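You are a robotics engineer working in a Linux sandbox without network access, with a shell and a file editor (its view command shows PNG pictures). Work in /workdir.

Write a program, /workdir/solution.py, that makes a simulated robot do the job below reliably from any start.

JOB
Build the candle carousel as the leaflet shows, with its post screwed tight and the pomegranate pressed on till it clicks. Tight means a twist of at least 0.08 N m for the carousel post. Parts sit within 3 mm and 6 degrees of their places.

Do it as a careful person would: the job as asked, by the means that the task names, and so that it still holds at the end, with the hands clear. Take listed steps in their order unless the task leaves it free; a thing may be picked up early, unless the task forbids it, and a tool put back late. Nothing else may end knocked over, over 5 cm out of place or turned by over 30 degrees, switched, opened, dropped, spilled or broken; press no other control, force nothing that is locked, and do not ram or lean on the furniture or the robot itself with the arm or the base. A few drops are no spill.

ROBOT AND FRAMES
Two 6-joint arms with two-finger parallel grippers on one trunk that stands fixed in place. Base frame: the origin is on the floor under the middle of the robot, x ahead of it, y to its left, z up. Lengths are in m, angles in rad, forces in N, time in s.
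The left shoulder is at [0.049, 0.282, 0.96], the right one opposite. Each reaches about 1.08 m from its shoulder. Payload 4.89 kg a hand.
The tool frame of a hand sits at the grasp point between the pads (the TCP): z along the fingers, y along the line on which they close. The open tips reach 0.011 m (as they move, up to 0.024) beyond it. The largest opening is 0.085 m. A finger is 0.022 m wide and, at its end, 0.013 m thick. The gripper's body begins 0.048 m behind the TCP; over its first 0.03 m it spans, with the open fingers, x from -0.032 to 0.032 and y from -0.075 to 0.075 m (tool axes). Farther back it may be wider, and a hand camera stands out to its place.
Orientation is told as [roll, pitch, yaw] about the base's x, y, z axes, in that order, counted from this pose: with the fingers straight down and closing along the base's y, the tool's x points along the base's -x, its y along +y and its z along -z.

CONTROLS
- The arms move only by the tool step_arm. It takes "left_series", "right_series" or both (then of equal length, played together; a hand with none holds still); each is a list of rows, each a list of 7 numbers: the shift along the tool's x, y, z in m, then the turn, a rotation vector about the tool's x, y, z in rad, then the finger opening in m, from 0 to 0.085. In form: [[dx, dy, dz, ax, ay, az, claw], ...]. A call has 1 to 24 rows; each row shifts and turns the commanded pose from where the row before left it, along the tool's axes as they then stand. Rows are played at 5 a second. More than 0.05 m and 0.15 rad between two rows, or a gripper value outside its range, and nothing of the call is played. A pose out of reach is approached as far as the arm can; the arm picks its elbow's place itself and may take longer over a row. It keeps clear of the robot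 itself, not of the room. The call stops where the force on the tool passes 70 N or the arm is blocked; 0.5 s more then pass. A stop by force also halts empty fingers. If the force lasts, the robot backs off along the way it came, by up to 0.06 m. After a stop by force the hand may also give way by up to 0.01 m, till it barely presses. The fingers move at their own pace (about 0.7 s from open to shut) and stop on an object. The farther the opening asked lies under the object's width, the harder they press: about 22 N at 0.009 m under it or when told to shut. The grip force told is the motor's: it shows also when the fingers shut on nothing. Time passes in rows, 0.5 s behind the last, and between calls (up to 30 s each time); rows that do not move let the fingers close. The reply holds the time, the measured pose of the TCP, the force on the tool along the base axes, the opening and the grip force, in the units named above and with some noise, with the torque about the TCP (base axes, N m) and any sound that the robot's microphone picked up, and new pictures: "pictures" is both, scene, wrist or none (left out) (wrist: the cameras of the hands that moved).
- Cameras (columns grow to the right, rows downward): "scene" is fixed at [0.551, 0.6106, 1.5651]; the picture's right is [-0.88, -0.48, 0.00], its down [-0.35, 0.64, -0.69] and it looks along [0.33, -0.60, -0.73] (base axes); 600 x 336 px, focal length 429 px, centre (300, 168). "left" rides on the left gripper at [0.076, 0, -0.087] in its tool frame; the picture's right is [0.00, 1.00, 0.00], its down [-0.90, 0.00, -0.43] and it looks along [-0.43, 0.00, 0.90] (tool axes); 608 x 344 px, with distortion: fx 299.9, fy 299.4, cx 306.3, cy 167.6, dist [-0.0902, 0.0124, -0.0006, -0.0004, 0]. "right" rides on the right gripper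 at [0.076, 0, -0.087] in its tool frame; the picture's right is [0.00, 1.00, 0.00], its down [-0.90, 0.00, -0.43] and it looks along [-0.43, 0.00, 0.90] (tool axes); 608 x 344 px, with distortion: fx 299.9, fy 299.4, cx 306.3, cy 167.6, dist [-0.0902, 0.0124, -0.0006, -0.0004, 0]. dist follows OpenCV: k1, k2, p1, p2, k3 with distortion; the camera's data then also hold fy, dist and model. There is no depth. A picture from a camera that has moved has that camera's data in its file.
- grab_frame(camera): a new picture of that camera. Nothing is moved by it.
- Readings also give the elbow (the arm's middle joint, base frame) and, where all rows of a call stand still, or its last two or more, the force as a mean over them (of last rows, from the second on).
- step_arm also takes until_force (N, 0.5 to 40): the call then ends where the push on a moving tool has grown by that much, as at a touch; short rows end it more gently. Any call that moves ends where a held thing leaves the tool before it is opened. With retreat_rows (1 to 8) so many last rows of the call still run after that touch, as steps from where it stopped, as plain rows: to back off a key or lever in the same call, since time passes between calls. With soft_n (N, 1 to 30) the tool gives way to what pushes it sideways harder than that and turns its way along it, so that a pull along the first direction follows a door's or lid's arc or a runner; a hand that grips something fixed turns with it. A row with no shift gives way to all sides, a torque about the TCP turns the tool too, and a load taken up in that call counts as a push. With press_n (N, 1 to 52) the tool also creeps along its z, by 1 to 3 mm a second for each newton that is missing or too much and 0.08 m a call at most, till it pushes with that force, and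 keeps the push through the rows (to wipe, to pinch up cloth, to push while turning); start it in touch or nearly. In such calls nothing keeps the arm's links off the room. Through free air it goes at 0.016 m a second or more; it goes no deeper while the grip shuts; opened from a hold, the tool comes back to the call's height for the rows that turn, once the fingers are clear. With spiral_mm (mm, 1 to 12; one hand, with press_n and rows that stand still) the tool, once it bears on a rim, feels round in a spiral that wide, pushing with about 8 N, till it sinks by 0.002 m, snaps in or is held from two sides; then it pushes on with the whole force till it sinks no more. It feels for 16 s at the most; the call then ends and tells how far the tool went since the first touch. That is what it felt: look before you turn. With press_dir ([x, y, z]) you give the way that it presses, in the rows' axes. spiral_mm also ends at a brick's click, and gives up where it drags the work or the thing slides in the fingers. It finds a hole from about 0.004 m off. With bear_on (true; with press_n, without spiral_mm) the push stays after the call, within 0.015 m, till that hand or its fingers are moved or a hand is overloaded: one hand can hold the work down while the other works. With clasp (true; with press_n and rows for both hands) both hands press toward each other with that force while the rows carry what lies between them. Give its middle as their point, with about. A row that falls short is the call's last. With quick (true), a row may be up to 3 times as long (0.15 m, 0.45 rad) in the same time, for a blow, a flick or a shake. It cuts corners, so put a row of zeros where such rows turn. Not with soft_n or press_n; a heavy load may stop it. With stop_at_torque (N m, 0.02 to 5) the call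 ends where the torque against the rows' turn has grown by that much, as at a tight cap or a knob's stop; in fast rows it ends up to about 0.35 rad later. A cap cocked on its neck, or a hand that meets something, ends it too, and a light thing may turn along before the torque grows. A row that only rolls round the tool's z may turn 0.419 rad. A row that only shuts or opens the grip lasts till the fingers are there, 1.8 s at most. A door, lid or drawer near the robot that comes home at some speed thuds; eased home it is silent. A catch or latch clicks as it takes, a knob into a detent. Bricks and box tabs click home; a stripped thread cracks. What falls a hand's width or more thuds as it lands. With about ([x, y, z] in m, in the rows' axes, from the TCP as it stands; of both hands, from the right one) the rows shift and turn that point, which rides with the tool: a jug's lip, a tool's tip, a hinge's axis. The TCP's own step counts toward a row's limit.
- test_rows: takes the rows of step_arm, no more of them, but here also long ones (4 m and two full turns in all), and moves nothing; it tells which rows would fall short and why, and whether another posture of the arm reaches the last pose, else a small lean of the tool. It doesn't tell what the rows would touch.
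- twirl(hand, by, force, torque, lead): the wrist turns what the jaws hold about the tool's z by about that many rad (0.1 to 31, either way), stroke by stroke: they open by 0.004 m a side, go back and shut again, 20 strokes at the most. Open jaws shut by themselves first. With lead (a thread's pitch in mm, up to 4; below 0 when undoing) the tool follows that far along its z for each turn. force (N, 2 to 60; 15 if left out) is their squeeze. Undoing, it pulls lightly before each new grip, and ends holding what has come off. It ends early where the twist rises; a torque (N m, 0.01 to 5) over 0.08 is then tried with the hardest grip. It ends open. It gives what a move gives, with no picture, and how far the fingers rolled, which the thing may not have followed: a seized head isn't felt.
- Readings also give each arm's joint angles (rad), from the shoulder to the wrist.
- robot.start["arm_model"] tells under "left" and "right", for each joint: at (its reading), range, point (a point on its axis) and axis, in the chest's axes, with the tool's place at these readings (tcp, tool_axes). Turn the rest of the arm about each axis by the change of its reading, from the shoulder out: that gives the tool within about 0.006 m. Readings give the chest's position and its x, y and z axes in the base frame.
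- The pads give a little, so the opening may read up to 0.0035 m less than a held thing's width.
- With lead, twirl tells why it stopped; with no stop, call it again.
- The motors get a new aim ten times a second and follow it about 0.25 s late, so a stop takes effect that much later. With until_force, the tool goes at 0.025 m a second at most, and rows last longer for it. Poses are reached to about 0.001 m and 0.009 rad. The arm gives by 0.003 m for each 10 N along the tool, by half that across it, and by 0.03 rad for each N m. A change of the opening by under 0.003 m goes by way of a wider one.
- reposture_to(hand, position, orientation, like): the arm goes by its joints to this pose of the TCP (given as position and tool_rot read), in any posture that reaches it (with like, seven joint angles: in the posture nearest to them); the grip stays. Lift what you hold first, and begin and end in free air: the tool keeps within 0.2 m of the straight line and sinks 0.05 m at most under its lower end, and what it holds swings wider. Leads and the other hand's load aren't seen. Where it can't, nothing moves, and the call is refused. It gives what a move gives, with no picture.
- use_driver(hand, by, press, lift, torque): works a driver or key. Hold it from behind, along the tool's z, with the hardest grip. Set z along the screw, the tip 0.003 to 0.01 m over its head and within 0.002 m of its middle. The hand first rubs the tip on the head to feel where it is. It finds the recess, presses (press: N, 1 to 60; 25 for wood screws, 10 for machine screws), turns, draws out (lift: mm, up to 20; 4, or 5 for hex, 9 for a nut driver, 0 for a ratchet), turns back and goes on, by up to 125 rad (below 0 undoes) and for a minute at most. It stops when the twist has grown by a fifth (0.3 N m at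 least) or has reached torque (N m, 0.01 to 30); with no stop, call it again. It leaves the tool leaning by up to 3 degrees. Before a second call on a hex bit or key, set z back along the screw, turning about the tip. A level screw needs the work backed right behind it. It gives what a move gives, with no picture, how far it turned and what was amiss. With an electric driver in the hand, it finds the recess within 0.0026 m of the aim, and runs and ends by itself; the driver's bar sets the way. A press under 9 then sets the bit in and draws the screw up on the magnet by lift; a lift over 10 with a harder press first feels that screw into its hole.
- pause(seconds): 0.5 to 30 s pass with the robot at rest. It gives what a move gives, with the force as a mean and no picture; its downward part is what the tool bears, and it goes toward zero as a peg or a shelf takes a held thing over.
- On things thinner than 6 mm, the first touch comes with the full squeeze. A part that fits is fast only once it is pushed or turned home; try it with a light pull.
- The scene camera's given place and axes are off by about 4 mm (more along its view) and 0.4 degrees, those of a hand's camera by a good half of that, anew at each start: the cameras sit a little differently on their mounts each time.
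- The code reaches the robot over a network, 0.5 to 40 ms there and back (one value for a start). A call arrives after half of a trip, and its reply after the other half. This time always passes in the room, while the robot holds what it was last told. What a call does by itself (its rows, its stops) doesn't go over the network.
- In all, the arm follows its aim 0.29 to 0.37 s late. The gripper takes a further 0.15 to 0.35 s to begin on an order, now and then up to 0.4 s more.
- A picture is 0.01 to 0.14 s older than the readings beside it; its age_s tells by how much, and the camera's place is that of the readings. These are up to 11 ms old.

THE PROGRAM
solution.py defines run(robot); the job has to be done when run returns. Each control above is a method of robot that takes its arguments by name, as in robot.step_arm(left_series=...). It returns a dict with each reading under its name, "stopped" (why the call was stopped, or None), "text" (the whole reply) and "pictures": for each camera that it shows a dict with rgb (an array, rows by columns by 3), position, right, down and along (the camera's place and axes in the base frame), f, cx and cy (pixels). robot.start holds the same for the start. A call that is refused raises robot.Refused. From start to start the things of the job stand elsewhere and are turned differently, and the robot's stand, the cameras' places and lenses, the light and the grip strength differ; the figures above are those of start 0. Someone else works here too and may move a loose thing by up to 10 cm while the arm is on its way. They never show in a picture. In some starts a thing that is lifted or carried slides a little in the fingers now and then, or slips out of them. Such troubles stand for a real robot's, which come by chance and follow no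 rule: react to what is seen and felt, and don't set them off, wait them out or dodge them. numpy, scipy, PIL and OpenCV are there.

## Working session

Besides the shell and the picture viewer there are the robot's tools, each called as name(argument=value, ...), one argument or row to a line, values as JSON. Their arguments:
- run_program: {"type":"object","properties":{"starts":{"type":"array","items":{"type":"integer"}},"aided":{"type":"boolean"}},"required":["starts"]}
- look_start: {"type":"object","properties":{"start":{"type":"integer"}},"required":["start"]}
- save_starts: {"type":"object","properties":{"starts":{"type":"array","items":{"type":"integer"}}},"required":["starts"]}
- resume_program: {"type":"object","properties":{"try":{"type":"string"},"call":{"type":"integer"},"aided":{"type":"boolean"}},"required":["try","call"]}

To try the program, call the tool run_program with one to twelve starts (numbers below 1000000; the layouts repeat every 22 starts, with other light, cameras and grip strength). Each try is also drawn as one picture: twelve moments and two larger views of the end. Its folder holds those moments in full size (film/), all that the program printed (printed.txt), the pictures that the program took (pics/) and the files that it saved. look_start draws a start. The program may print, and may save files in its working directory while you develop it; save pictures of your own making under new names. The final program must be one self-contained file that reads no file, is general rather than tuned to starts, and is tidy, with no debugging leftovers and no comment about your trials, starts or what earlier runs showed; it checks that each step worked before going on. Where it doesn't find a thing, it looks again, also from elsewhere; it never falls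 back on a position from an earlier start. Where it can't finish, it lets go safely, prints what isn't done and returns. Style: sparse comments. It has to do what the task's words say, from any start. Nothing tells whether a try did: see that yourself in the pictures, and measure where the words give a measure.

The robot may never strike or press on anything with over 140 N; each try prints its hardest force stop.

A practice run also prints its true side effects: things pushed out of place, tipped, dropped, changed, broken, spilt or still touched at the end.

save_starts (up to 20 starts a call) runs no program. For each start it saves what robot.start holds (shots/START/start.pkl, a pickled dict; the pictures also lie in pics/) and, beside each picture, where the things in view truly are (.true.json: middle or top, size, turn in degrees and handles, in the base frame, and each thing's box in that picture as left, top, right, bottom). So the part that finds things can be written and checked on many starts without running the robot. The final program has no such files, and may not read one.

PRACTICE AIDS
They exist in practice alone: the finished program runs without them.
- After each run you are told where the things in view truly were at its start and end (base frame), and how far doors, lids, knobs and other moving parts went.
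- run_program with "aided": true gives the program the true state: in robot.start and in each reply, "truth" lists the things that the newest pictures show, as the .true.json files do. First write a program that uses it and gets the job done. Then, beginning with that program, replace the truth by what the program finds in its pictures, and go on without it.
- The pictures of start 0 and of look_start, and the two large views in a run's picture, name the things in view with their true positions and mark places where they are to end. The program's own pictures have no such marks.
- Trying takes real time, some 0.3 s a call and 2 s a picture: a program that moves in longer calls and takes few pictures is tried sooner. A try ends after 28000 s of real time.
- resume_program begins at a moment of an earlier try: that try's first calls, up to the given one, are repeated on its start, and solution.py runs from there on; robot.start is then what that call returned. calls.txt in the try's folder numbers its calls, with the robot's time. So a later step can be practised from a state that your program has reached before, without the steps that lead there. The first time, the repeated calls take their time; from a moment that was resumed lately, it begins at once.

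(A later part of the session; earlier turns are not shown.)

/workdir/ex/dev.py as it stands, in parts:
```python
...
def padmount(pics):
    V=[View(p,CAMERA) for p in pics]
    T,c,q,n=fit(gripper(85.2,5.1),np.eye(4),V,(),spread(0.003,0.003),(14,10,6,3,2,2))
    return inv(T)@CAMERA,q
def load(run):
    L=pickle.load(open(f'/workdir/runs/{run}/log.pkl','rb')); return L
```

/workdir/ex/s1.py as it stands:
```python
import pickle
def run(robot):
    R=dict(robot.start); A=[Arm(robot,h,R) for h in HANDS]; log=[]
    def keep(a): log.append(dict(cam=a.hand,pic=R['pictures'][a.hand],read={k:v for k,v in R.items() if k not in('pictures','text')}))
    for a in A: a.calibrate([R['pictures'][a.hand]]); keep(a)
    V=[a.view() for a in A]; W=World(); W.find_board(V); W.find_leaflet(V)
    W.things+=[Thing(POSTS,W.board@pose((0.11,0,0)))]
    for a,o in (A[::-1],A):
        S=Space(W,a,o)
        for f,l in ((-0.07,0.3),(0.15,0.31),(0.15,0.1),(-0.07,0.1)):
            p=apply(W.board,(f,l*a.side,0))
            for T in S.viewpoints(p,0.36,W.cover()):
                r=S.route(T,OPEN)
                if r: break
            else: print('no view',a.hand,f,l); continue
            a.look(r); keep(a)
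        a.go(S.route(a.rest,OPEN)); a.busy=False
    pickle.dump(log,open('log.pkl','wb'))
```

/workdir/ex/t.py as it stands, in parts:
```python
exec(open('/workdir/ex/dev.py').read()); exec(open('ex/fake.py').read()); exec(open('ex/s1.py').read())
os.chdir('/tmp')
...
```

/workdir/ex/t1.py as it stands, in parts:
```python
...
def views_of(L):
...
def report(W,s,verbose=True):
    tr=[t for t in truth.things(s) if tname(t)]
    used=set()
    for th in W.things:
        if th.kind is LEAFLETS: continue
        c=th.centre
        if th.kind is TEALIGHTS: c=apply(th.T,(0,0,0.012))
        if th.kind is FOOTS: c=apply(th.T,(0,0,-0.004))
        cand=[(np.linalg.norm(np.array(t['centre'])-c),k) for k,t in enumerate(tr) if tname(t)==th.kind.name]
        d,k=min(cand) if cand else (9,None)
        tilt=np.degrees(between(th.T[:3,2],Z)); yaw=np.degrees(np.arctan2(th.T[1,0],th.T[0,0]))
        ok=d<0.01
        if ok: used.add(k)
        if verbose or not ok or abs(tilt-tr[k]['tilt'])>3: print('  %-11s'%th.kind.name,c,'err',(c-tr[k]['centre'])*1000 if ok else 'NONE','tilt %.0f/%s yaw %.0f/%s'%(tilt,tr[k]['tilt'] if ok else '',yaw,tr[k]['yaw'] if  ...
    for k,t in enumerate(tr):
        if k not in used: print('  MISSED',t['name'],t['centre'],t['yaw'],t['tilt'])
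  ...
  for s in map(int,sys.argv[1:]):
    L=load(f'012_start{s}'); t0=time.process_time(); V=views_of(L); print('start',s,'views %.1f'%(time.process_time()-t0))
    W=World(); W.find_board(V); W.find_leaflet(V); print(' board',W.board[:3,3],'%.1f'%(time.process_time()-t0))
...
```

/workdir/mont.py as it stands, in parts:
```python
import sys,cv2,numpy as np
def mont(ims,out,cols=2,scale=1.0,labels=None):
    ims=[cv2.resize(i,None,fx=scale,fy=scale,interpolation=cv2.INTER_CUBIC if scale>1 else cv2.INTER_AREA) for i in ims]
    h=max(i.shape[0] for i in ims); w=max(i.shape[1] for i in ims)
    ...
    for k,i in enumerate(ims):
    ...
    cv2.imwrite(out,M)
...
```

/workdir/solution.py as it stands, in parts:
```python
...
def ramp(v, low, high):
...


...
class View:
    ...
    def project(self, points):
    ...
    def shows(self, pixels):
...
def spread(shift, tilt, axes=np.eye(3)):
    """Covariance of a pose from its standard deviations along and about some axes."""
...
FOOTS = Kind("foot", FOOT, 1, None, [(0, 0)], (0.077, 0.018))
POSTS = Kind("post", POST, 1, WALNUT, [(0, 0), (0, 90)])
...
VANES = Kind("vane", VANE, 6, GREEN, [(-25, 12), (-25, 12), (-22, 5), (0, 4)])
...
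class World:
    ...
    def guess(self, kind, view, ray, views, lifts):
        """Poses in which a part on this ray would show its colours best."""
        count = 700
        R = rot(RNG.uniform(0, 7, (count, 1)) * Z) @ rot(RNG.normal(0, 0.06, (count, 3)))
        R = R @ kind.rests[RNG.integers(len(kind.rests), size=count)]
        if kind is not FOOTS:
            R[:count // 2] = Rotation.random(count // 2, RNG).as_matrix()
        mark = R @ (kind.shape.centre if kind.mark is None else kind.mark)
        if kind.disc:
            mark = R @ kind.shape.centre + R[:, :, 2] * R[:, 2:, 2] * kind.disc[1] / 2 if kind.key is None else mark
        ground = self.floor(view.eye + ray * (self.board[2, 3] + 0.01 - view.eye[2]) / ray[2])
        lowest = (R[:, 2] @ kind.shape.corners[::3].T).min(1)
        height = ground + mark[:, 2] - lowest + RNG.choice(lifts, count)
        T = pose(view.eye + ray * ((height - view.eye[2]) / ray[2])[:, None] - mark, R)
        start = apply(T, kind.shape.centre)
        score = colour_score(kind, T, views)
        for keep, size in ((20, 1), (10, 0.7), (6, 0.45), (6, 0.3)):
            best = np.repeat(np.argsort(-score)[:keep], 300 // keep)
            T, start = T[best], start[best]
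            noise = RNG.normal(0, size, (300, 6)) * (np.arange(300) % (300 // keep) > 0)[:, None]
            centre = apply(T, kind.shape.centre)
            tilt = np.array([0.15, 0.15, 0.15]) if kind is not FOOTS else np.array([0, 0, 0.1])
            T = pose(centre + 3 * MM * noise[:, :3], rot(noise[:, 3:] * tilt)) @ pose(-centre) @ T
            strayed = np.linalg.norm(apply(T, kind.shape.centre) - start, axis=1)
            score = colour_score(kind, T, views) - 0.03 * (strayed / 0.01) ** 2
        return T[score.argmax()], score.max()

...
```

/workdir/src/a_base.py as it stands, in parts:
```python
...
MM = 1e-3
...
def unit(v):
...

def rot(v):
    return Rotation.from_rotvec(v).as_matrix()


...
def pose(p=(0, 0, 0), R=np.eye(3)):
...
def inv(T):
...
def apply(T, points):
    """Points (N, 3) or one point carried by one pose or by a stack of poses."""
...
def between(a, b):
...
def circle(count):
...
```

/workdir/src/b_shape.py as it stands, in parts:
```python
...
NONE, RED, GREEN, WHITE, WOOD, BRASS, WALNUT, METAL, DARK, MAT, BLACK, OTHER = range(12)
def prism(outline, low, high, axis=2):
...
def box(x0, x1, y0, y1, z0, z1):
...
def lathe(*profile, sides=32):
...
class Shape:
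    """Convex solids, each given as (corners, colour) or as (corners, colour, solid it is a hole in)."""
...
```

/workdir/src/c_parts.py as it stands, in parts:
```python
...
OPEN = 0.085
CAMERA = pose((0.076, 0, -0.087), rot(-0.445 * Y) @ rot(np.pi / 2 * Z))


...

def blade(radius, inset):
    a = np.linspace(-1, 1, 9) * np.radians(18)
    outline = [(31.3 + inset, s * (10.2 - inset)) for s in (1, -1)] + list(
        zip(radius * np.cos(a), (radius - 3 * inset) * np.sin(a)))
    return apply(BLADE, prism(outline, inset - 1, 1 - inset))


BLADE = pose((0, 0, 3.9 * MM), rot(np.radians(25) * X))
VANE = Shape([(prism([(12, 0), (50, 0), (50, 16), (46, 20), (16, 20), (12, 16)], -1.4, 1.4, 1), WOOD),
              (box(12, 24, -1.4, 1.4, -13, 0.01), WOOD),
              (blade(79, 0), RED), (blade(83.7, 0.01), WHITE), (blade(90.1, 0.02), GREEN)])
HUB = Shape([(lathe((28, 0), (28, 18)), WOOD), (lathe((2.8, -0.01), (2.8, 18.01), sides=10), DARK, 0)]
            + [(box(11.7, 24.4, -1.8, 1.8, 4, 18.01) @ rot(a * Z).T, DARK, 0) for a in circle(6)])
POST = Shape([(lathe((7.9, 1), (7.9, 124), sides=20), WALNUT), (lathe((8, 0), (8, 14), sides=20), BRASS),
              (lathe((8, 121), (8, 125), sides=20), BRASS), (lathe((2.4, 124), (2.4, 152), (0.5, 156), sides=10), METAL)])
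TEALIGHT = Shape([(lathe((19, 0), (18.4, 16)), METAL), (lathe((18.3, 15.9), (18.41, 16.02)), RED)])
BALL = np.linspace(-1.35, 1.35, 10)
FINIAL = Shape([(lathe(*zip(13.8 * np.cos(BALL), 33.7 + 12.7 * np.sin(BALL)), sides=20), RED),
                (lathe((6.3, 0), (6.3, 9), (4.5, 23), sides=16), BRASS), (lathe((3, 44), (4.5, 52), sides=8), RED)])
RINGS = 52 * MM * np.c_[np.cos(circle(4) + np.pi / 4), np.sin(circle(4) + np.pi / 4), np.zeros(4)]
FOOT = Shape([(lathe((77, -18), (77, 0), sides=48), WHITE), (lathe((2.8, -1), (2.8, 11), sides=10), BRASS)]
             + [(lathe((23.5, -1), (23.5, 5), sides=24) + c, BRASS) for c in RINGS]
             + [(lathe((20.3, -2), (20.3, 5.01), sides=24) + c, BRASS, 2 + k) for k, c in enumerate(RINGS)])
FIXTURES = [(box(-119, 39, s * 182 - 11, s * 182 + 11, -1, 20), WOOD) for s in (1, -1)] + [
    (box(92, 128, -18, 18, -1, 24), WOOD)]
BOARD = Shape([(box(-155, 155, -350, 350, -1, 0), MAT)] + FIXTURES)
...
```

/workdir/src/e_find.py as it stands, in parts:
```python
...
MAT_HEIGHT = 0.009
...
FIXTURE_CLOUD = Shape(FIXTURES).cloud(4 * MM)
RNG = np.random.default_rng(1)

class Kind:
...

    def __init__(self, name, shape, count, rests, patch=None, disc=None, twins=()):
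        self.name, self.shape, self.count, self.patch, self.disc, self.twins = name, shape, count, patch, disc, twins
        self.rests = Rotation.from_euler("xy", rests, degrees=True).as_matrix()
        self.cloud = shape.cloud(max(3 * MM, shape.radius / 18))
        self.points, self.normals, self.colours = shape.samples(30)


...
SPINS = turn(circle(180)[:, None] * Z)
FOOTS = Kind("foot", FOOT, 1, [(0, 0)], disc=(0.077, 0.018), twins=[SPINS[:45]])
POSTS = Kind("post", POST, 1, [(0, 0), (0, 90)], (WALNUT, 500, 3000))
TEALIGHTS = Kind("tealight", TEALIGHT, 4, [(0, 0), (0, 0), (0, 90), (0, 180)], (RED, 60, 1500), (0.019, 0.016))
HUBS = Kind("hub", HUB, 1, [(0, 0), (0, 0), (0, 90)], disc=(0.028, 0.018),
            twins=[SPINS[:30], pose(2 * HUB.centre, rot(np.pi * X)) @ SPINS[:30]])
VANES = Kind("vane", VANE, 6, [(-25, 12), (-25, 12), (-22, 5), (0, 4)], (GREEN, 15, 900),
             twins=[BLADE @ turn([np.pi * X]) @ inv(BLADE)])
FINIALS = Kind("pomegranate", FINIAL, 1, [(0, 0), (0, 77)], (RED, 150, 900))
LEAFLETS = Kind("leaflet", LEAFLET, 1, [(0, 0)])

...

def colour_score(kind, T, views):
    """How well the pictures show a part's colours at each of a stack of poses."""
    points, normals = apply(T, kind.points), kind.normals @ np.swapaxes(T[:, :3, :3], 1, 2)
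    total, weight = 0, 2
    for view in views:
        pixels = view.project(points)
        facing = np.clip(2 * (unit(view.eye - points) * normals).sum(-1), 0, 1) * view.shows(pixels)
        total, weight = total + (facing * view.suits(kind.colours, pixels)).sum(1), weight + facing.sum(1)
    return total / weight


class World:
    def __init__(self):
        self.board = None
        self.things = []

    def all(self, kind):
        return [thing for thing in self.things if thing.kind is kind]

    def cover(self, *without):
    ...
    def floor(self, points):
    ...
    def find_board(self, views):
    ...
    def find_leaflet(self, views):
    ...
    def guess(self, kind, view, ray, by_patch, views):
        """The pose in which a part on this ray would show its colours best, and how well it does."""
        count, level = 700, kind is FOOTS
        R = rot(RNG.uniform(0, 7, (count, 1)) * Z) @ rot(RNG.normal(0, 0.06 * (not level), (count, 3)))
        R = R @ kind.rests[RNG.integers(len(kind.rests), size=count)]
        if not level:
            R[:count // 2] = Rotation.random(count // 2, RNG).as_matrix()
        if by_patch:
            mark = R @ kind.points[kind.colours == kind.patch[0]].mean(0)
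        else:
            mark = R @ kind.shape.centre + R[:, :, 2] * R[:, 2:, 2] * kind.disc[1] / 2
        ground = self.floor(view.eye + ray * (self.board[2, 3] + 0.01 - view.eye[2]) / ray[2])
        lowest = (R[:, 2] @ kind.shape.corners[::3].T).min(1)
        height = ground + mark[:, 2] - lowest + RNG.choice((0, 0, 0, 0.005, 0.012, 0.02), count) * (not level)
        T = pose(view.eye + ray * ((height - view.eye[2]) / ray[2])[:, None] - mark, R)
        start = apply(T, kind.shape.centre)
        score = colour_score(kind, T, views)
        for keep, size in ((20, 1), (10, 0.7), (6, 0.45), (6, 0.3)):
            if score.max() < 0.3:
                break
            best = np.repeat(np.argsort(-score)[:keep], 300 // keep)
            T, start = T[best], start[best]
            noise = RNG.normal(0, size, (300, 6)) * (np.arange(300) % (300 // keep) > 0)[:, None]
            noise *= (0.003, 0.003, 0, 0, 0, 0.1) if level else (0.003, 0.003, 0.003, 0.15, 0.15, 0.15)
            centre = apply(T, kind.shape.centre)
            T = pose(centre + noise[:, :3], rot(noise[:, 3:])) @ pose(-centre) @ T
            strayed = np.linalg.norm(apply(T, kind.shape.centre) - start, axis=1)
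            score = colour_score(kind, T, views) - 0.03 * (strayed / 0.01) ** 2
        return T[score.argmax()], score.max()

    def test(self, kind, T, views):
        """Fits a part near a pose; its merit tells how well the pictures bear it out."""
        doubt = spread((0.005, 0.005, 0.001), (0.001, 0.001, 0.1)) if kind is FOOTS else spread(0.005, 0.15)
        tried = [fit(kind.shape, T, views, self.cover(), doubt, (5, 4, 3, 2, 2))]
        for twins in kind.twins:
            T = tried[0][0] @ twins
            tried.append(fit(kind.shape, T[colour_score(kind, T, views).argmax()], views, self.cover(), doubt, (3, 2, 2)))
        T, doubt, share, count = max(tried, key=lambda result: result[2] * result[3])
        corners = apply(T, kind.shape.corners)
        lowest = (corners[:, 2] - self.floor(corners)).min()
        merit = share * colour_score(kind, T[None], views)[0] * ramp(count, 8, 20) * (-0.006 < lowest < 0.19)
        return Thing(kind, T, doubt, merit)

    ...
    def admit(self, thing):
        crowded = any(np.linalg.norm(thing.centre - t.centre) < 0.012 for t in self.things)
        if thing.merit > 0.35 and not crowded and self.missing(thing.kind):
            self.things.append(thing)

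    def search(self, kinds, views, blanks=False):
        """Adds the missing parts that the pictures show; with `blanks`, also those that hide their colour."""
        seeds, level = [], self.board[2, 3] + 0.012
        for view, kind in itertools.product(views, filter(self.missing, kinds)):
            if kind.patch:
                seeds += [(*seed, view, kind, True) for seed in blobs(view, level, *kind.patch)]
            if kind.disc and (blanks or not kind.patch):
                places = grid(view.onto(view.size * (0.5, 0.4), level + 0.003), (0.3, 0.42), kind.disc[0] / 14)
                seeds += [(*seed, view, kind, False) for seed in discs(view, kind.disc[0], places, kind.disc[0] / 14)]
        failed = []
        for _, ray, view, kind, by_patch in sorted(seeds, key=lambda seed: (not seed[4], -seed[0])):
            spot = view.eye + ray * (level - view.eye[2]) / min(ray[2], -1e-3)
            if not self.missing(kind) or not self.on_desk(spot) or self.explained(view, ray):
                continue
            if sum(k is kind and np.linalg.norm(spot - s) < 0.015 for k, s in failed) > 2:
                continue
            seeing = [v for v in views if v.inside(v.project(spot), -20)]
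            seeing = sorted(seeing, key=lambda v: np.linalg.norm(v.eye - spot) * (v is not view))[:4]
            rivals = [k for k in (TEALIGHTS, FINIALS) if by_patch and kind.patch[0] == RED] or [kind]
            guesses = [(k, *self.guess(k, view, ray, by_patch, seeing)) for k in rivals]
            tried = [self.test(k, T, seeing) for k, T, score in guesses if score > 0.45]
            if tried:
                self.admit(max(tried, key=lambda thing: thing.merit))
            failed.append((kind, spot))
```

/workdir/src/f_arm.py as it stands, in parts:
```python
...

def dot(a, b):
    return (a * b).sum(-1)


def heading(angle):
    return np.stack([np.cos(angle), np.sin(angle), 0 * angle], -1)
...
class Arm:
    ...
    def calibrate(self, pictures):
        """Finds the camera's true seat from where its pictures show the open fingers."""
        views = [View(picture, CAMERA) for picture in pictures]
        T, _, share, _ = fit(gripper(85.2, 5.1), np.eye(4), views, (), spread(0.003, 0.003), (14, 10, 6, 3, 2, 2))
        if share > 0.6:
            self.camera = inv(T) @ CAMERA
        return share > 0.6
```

View /workdir/v.png

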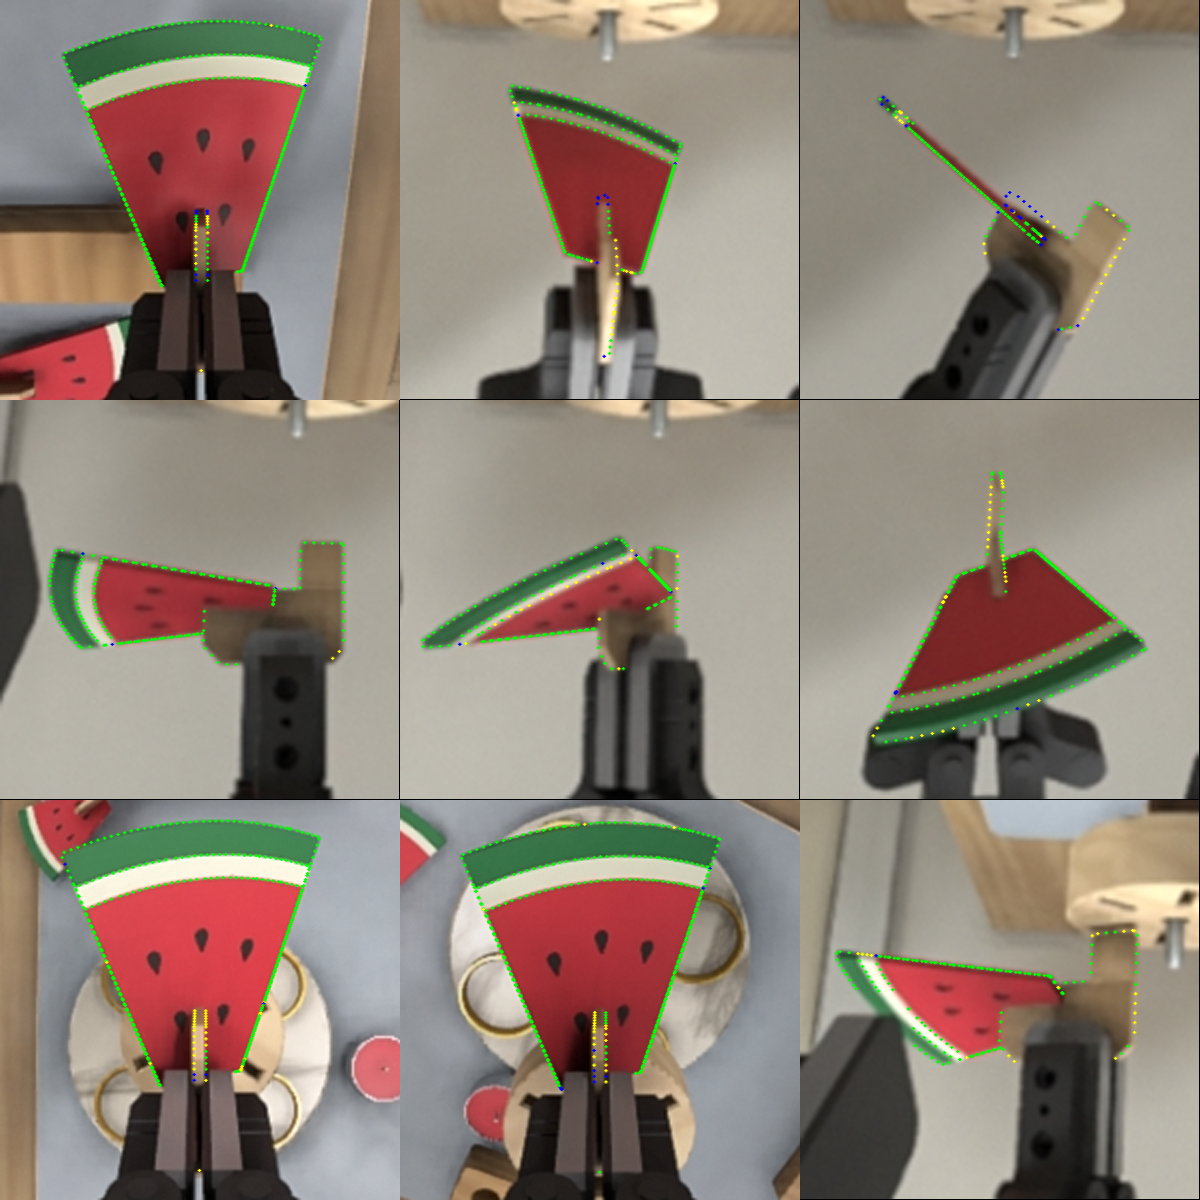

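```bash
cd /workdir; python3 - <<'EOF'
p='src/c_parts.py'; s=open(p).read()
s=s[:s.index('def blade(')]+'''def blade(radius, inset):
    a = np.linspace(-1, 1, 9) * np.radians(17.93)
    outline = [(31.33 + inset, s * (10.18 - inset)) for s in (1, -1)] + list(
        zip(radius * np.cos(a), (radius - 3 * inset) * np.sin(a)))
    return apply(BLADE, prism(outline, inset - 0.87, 0.87 - inset))


BLADE = pose((0, 0, 4.6 * MM), rot(np.radians(22.2) * X))
TAB = [(12, 0), (33, 0), (49.7, 4.6), (49.7, 15.5), (45.2, 20), (16.5, 20), (12, 15.5)]
VANE = Shape([(prism(TAB, -1.25, 1.25, 1), WOOD), (box(12, 23.9, -1.25, 1.25, -12.8, 0.01), WOOD),
              (blade(78.78, 0), RED), (blade(83.55, 0.01), WHITE), (blade(90, 0.02), GREEN)])
HUB = Shape([(lathe((27.75, 0), (27.75, 18)), WOOD), (lathe((2.75, -0.01), (2.75, 18.01), sides=10), DARK, 0)]
            + [(box(11.6, 24.4, -1.9, 1.9, 4, 18.01) @ rot(a * Z).T, DARK, 0) for a in circle(6)])
POST = Shape([(lathe((7.9, 1), (7.9, 124), sides=20), WALNUT), (lathe((8, 0), (8, 14), sides=20), BRASS),
              (lathe((8, 122.3), (8, 125), sides=20), BRASS), (lathe((2.4, 124), (2.4, 153), (0.5, 156.4), sides=10), METAL)])
TEALIGHT = Shape([(lathe((19, 0), (18.18, 16)), METAL), (lathe((18.1, 15.9), (18.19, 16.02)), RED)])
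BALL = np.linspace(-1.35, 1.35, 10)
FINIAL = Shape([(lathe(*zip(13.55 * np.cos(BALL), 33.7 + 12.7 * np.sin(BALL)), sides=20), RED),
                (lathe((6.3, 0), (6.3, 9), (4.5, 23), sides=16), BRASS), (lathe((2.8, 44), (4.4, 52), sides=8), RED)])
RINGS = 51 * MM * np.c_[np.cos(circle(4) + np.pi / 4), np.sin(circle(4) + np.pi / 4), np.zeros(4)]
FOOT = Shape([(lathe((76.5, -14), (76.5, 0), sides=48), WHITE), (lathe((2.9, -1), (2.9, 10.6), sides=10), BRASS)]
             + [(lathe((22.9, -1), (22.9, 6), sides=24) + c, BRASS) for c in RINGS]
             + [(lathe((19.8, -2), (19.8, 6.01), sides=24) + c, BRASS, 2 + k) for k, c in enumerate(RINGS)]
             + [(lathe((40, -18), (40, -13), sides=6), WHITE)])
'''+s[s.index('FIXTURES ='):]
s=s.replace("CAMERA = pose((0.076, 0, -0.087), rot(-0.445 * Y) @ rot(np.pi / 2 * Z))","CAMERA = pose((0.076, 0, -0.087), rot(-0.445 * Y) @ rot(np.pi / 2 * Z))\nPAD_BIAS = pose((0, -0.16 * MM, -0.29 * MM), rot(-0.0012 * X))")
open(p,'w').write(s)
p='src/f_arm.py'; s=open(p).read()
s=s.replace("self.camera = inv(T) @ CAMERA","self.camera = inv(T) @ CAMERA @ PAD_BIAS")
open(p,'w').write(s)
p='ex/dev.py'; s=open(p).read()
s=s.replace("return inv(T)@CAMERA,q","return inv(T)@CAMERA@PAD_BIAS,q")
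open(p,'w').write(s)
EOF
cd ex; cat > t6.py <<'EOF'
from t1 import *
old=World.test
def test(self,kind,T,views):
    t=old(self,kind,T,views); print('   test',kind.name,t.centre,'tilt %.0f->%.0f'%tuple(np.degrees(between(A[:3,2],Z)) for A in(T,t.T)),'col %.2f->%.2f'%tuple(colour_score(kind,A[None],views)[0] for A in(T,t.T)),'merit %.2f'%t.merit,len(views)); return t
World.test=test
for s in map(int,sys.argv[1:]):
    V=views_of(load(f'012_start{s}')); W=World(); W.find_board(V); W.find_leaflet(V); print(s,W.board[:3,3])
    W.admit(W.test(POSTS,W.board@pose((0.11,0,0)),V[2:]))
    for kinds in ([FOOTS],[VANES]): W.search(kinds,V[2:])
    report(W,s,False)
EOF
(python3 t6.py 7 2 > /tmp/a.txt &  python3 t6.py 15 9 > /tmp/b.txt; wait; cat /tmp/a.txt /tmp/b.txt | grep -v -E "MISSED (red|slot|pome)")
```

```text
7 [0.785 0.03  0.738]
   test post [0.895 0.03  0.817] tilt 0->0 col 0.60->0.61 merit 0.50 8
   test foot [0.73  0.03  0.752] tilt 0->0 col 0.75->0.71 merit 0.41 4
   test vane [ 0.81  -0.187  0.76 ] tilt 7->5 col 0.95->0.92 merit 0.88 4
   test vane [ 0.906 -0.072  0.749] tilt 27->27 col 0.92->0.90 merit 0.82 4
   test vane [0.818 0.337 0.748] tilt 29->27 col 0.89->0.87 merit 0.80 4
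   test vane [0.867 0.238 0.748] tilt 24->28 col 0.88->0.85 merit 0.77 4
   test vane [ 0.658 -0.22   0.743] tilt 26->26 col 0.92->0.89 merit 0.00 3
   test vane [ 0.658 -0.22   0.743] tilt 23->26 col 0.92->0.89 merit 0.00 3
   test vane [ 0.658 -0.22   0.743] tilt 24->26 col 0.93->0.89 merit 0.00 3
  MISSED melon vane [0.611, 0.255, 0.747] 97.0 109
  MISSED melon vane [0.657, -0.22, 0.743] -6.0 23
2 [0.785 0.03  0.739]
   test post [0.895 0.03  0.817] tilt 0->0 col 0.58->0.58 merit 0.41 8
   test foot [0.731 0.03  0.751] tilt 0->0 col 0.63->0.63 merit 0.32 4
   test foot [0.731 0.03  0.751] tilt 0->0 col 0.66->0.62 merit 0.32 4
   test foot [0.731 0.03  0.751] tilt 0->0 col 0.52->0.64 merit 0.33 4
   test vane [ 0.894 -0.068  0.748] tilt 27->28 col 0.92->0.90 merit 0.74 4
   test vane [ 0.729 -0.277  0.75 ] tilt 26->29 col 0.87->0.85 merit 0.73 3
   test vane [ 0.68  -0.184  0.748] tilt 34->26 col 0.88->0.84 merit 0.61 3
   test vane [0.612 0.17  0.74 ] tilt 42->40 col 0.89->0.88 merit 0.79 3
   test vane [0.733 0.158 0.747] tilt 23->27 col 0.86->0.83 merit 0.72 3
   test vane [0.958 0.348 0.76 ] tilt 63->62 col 0.80->0.77 merit 0.21 4
   test vane [0.962 0.281 0.771] tilt 149->33 col 0.76->0.69 merit 0.00 4
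   test vane [0.948 0.341 0.76 ] tilt 66->123 col 0.75->0.44 merit 0.08 4
  MISSED marble carousel foot [0.73, 0.03, 0.753] -90.0 0
  MISSED melon vane [0.954, 0.353, 0.744] -41.0 32
15 [ 0.835 -0.02   0.739]
   test post [ 0.945 -0.019  0.818] tilt 0->0 col 0.59->0.59 merit 0.48 8
   test foot [ 0.78  -0.02   0.752] tilt 0->0 col 0.66->0.64 merit 0.34 4
   test foot [ 0.78  -0.02   0.752] tilt 0->0 col 0.66->0.63 merit 0.34 4
   test foot [ 0.787 -0.035  0.754] tilt 0->0 col 0.50->0.48 merit 0.04 4
   test foot [ 0.778 -0.004  0.753] tilt 0->0 col 0.51->0.43 merit 0.04 4
   test vane [ 0.794 -0.237  0.76 ] tilt 10->5 col 0.91->0.88 merit 0.77 3
   test vane [ 0.859 -0.237  0.76 ] tilt 8->5 col 0.92->0.91 merit 0.85 4
   test vane [0.918 0.156 0.749] tilt 29->29 col 0.85->0.84 merit 0.72 4
   test vane [0.681 0.156 0.743] tilt 21->24 col 0.89->0.91 merit 0.75 3
   test vane [ 0.724 -0.273  0.748] tilt 24->28 col 0.90->0.86 merit 0.77 3
   test vane [0.796 0.367 0.779] tilt 83->81 col 0.87->0.85 merit 0.02 2
   test vane [0.805 0.369 0.767] tilt 83->79 col 0.87->0.80 merit 0.00 2
  MISSED marble carousel foot [0.78, -0.02, 0.753] -90.0 0
  MISSED melon vane [0.826, 0.324, 0.744] 96.0 32
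9 [0.785 0.03  0.738]
   test post [0.896 0.03  0.817] tilt 0->0 col 0.59->0.59 merit 0.51 8
   test foot [0.73  0.03  0.751] tilt 0->0 col 0.66->0.71 merit 0.37 4
   test vane [ 0.684 -0.105  0.748] tilt 28->26 col 0.94->0.88 merit 0.81 3
   test vane [0.646 0.261 0.745] tilt 39->36 col 0.88->0.86 merit 0.80 3
   test vane [0.922 0.2   0.748] tilt 31->26 col 0.88->0.79 merit 0.70 4
   test vane [0.801 0.37  0.748] tilt 40->41 col 0.83->0.79 merit 0.67 4
   test vane [ 0.825 -0.2    0.754] tilt 10->7 col 0.88->0.82 merit 0.77 4
   test vane [ 0.799 -0.354  0.769] tilt 134->135 col 0.86->0.67 merit 0.00 4
   test vane [ 0.839 -0.321  0.773] tilt 113->69 col 0.69->0.63 merit 0.00 4
   test vane [ 0.787 -0.334  0.78 ] tilt 137->141 col 0.82->0.61 merit 0.00 4
  MISSED melon vane [0.848, -0.32, 0.749] -175.0 90
```

```bash
cd /workdir; python3 - <<'EOF'
p='src/e_find.py'; s=open(p).read()
a=s.index('def colour_score('); b=s.index('class World:')
s=s[:a]+'''def colour_score(kind, T, views, greed=0.0):
    """How well the pictures show a part's colours at each of a stack of poses; `greed` rewards covering more."""
    points, normals = apply(T, kind.points), kind.normals @ np.swapaxes(T[:, :3, :3], 1, 2)
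    vivid = np.isin(kind.colours, (RED, GREEN))
    total, weight, gain = 0, 2, 0
    for view in views:
        pixels = view.project(points)
        facing = np.maximum(dot(unit(view.eye - points), normals), 0) * view.shows(pixels)
        suits, counts = view.suits(kind.colours, pixels), np.minimum(2 * facing, 1)
        total, weight = total + dot(counts, suits), weight + counts.sum(1)
        gain = gain + (facing * (2 * suits - 1)) @ vivid / max(vivid.sum(), 1) / len(views)
    return total / weight + greed * gain


def climb(kind, T, views, doubt, rounds=((20, 1), (10, 0.7), (6, 0.45), (6, 0.3))):
    """Betters the best of a stack of poses by random steps of about the size of `doubt`."""
    start, score = apply(T, kind.shape.centre), colour_score(kind, T, views, 1)
    for keep, size in rounds:
        best = np.resize(np.argsort(-score)[:keep], 300)
        T, start = T[best], start[best]
        noise = RNG.normal(0, size, (300, 6)) @ np.linalg.cholesky(doubt).T
        noise[:min(keep, len(score))] = 0
        centre = apply(T, kind.shape.centre)
        T = pose(centre + noise[:, :3], rot(noise[:, 3:])) @ pose(-centre) @ T
        strayed = np.linalg.norm(centre + noise[:, :3] - start, axis=1)
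        score = colour_score(kind, T, views, 1) - 0.03 * (strayed / 0.01) ** 2
    return T[score.argmax()]


'''+s[b:]
a=s.index("        start = apply(T, kind.shape.centre)\n        score = colour_score(kind, T, views)\n"); b=s.index('    def test(')
s=s[:a]+"        return climb(kind, T, views, LEVEL if level else spread(0.003, 0.15))\n\n"+s[b:]
s=s.replace('would show its colours best, and how well it does.','would show its colours best.')
s=s.replace("doubt = spread((0.005, 0.005, 0.001), (0.001, 0.001, 0.1)) if kind is FOOTS else","doubt = LEVEL if kind is FOOTS else")
s=s.replace("RNG = np.random.default_rng(1)","LEVEL = spread((0.004, 0.004, 0.0005), (0.001, 0.001, 0.1))\nRNG = np.random.default_rng(1)")
s=s.replace("""        corners = apply(T, kind.shape.corners)
        lowest = (corners[:, 2] - self.floor(corners)).min()
        merit = share * colour_score(kind, T[None], views)[0] * ramp(count, 8, 20) * (-0.006 < lowest < 0.19)
""","""        lowest = apply(T, kind.shape.corners)[:, 2].min() - self.board[2, 3] + MAT_HEIGHT
        merit = share * colour_score(kind, T[None], views)[0] / kind.par * ramp(count, 8, 20) * (-0.006 < lowest < 0.2)
""")
s=s.replace("thing.merit > 0.35","thing.merit > 0.55")
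s=s.replace("""            guesses = [(k, *self.guess(k, view, ray, by_patch, seeing)) for k in rivals]
            tried = [self.test(k, T, seeing) for k, T, score in guesses if score > 0.45]
""","""            guesses = [(k, self.guess(k, view, ray, by_patch, seeing)) for k in rivals]
            tried = [self.test(k, T, seeing) for k, T in guesses if colour_score(k, T[None], seeing)[0] > 0.45]
""")
s=s.replace("def __init__(self, name, shape, count, rests, patch=None, disc=None, twins=()):\n        self.name, self.shape, self.count, self.patch, self.disc, self.twins = name, shape, count, patch, disc, twins",
"def __init__(self, name, shape, count, par, rests, patch=None, disc=None, twins=()):\n        self.name, self.shape, self.count, self.par = name, shape, count, par\n        self.patch, self.disc, self.twins = patch, disc, twins")
for n,par in (('FOOT, 1,',0.38),('POST, 1,',0.48),('TEALIGHT, 4,',0.72),('HUB, 1,',0.75),('VANE, 6,',0.75),('FINIAL, 1,',0.58),('LEAFLET, 1,',1)):
    s=s.replace(n,f'{n} {par},')
open(p,'w').write(s)
p='src/f_arm.py'; s=open(p).read()
s=s.replace("def dot(a, b):\n    return (a * b).sum(-1)\n\n\n","")
open(p,'w').write(s)
p='src/a_base.py'; s=open(p).read()
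s=s.replace("def rot(v):","def dot(a, b):\n    return (a * b).sum(-1)\n\n\ndef rot(v):")
open(p,'w').write(s)
p='ex/t1.py'; s=open(p).read()
s=s.replace("W.search(kinds,V[2:])","W.search(kinds,V)").replace("abs(tilt-tr[k]['tilt'])>3","abs(tilt-tr[k]['tilt'])>(3 if th.kind is not TEALIGHTS else 6) or th.merit<0.72")
open(p,'w').write(s)
EOF
cd ex; (python3 t1.py 0 2 7 9 > /tmp/a.txt &  python3 t1.py 13 15 16 21 > /tmp/b.txt; wait; cat /tmp/a.txt /tmp/b.txt | grep -v board)
cd /workdir; cat src/[a-g]_*.py ex/s1.py > solution.py
```

```text
start 0 views 2.2
  foot 1.5s  vane 4.9s  tealight 3.8s  hub 2.0s  post 0.0s
  foot        [ 0.78  -0.02   0.751] err NONE tilt 0/ yaw -90/ merit 1.20
  pomegranate [0.798 0.102 0.779] err NONE tilt 149/ yaw 91/ merit 0.55
  tealight    [ 0.843 -0.327  0.751] err [ 0.2   -0.118 -0.224] tilt 7/0 yaw 14/16.0 merit 1.09
  MISSED pomegranate finial [0.801, 0.099, 0.765] -85.0 0
start 2 views 2.3
  foot 1.6s  vane 5.8s  tealight 3.9s  hub 2.5s  post 0.0s
  tealight    [0.881 0.095 0.75 ] err [ 0.206  0.26  -0.659] tilt 6/0 yaw -141/-161.0 merit 1.07
  pomegranate [ 0.648 -0.08   0.78 ] err NONE tilt 147/ yaw -9/ merit 0.57
  hub         [0.775 0.348 0.747] err [ 1.135  0.641 -1.069] tilt 6/0 yaw -49/-52.0 merit 0.62
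  MISSED pomegranate finial [0.648, -0.076, 0.765] 73.0 0
start 7 views 2.0
  foot 1.3s  vane 5.0s  tealight 6.0s  hub 2.0s  post 0.0s
  pomegranate [ 0.848 -0.303  0.78 ] err NONE tilt 140/ yaw 84/ merit 0.60
  tealight    [0.714 0.152 0.75 ] err [-0.312  0.154 -1.239] tilt 8/0 yaw -104/143.0 merit 1.14
  tealight    [ 0.771 -0.093  0.751] err [-0.299 -0.37  -0.2  ] tilt 7/0 yaw 94/84.0 merit 1.05
  MISSED pomegranate finial [0.851, -0.307, 0.765] -114.0 0
  MISSED red tealight [1.007, -0.232, 0.742] -99.0 0
start 9 views 2.1
  foot 1.5s  vane 6.0s  tealight 8.2s  hub 11.1s  post 0.0s
  tealight    [ 0.69  -0.207  0.749] err [ 0.029 -0.614 -1.832] tilt 7/0 yaw -124/-22.0 merit 0.98
  pomegranate [0.766 0.166 0.78 ] err NONE tilt 141/ yaw 134/ merit 0.57
  MISSED melon vane [0.848, -0.32, 0.749] -175.0 90
  MISSED pomegranate finial [0.769, 0.162, 0.765] -138.0 0
  MISSED red tealight [0.986, 0.298, 0.742] 67.0 0
  MISSED slotted wooden hub [0.913, 0.36, 0.748] -174.0 0
start 13 views 2.1
  foot 1.5s  vane 5.1s  tealight 5.5s  hub 2.0s  post 0.0s
  tealight    [0.667 0.175 0.751] err [-0.077  0.71  -0.257] tilt 7/0 yaw -153/-3.0 merit 0.95
  pomegranate [ 0.617 -0.164  0.771] err NONE tilt 160/ yaw -73/ merit 0.66
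  MISSED pomegranate finial [0.618, -0.162, 0.756] -134.0 0
  MISSED red tealight [0.982, -0.278, 0.742] 91.0 0
start 15 views 2.4
  foot 1.5s  vane 4.8s  tealight 3.6s  hub 10.5s  post 0.0s
  pomegranate [ 0.823 -0.342  0.78 ] err NONE tilt 139/ yaw -87/ merit 0.70
  MISSED pomegranate finial [0.828, -0.343, 0.765] 139.0 0
  MISSED slotted wooden hub [1.033, 0.317, 0.739] 141.0 0
start 16 views 2.1
  foot 1.4s  vane 5.0s  tealight 3.9s  hub 2.0s  post 0.0s
  pomegranate [ 1.033 -0.353  0.768] err NONE tilt 130/ yaw -145/ merit 0.60
  MISSED pomegranate finial [1.038, -0.352, 0.756] 47.0 0
start 21 views 2.0
  foot 1.5s  vane 4.7s  tealight 4.5s  hub 4.9s  post 0.0s
  pomegranate [ 0.789 -0.022  0.78 ] err NONE tilt 141/ yaw -96/ merit 0.65
  MISSED pomegranate finial [0.794, -0.021, 0.765] -178.0 0
  MISSED slotted wooden hub [0.695, 0.315, 0.739] -131.0 0
```

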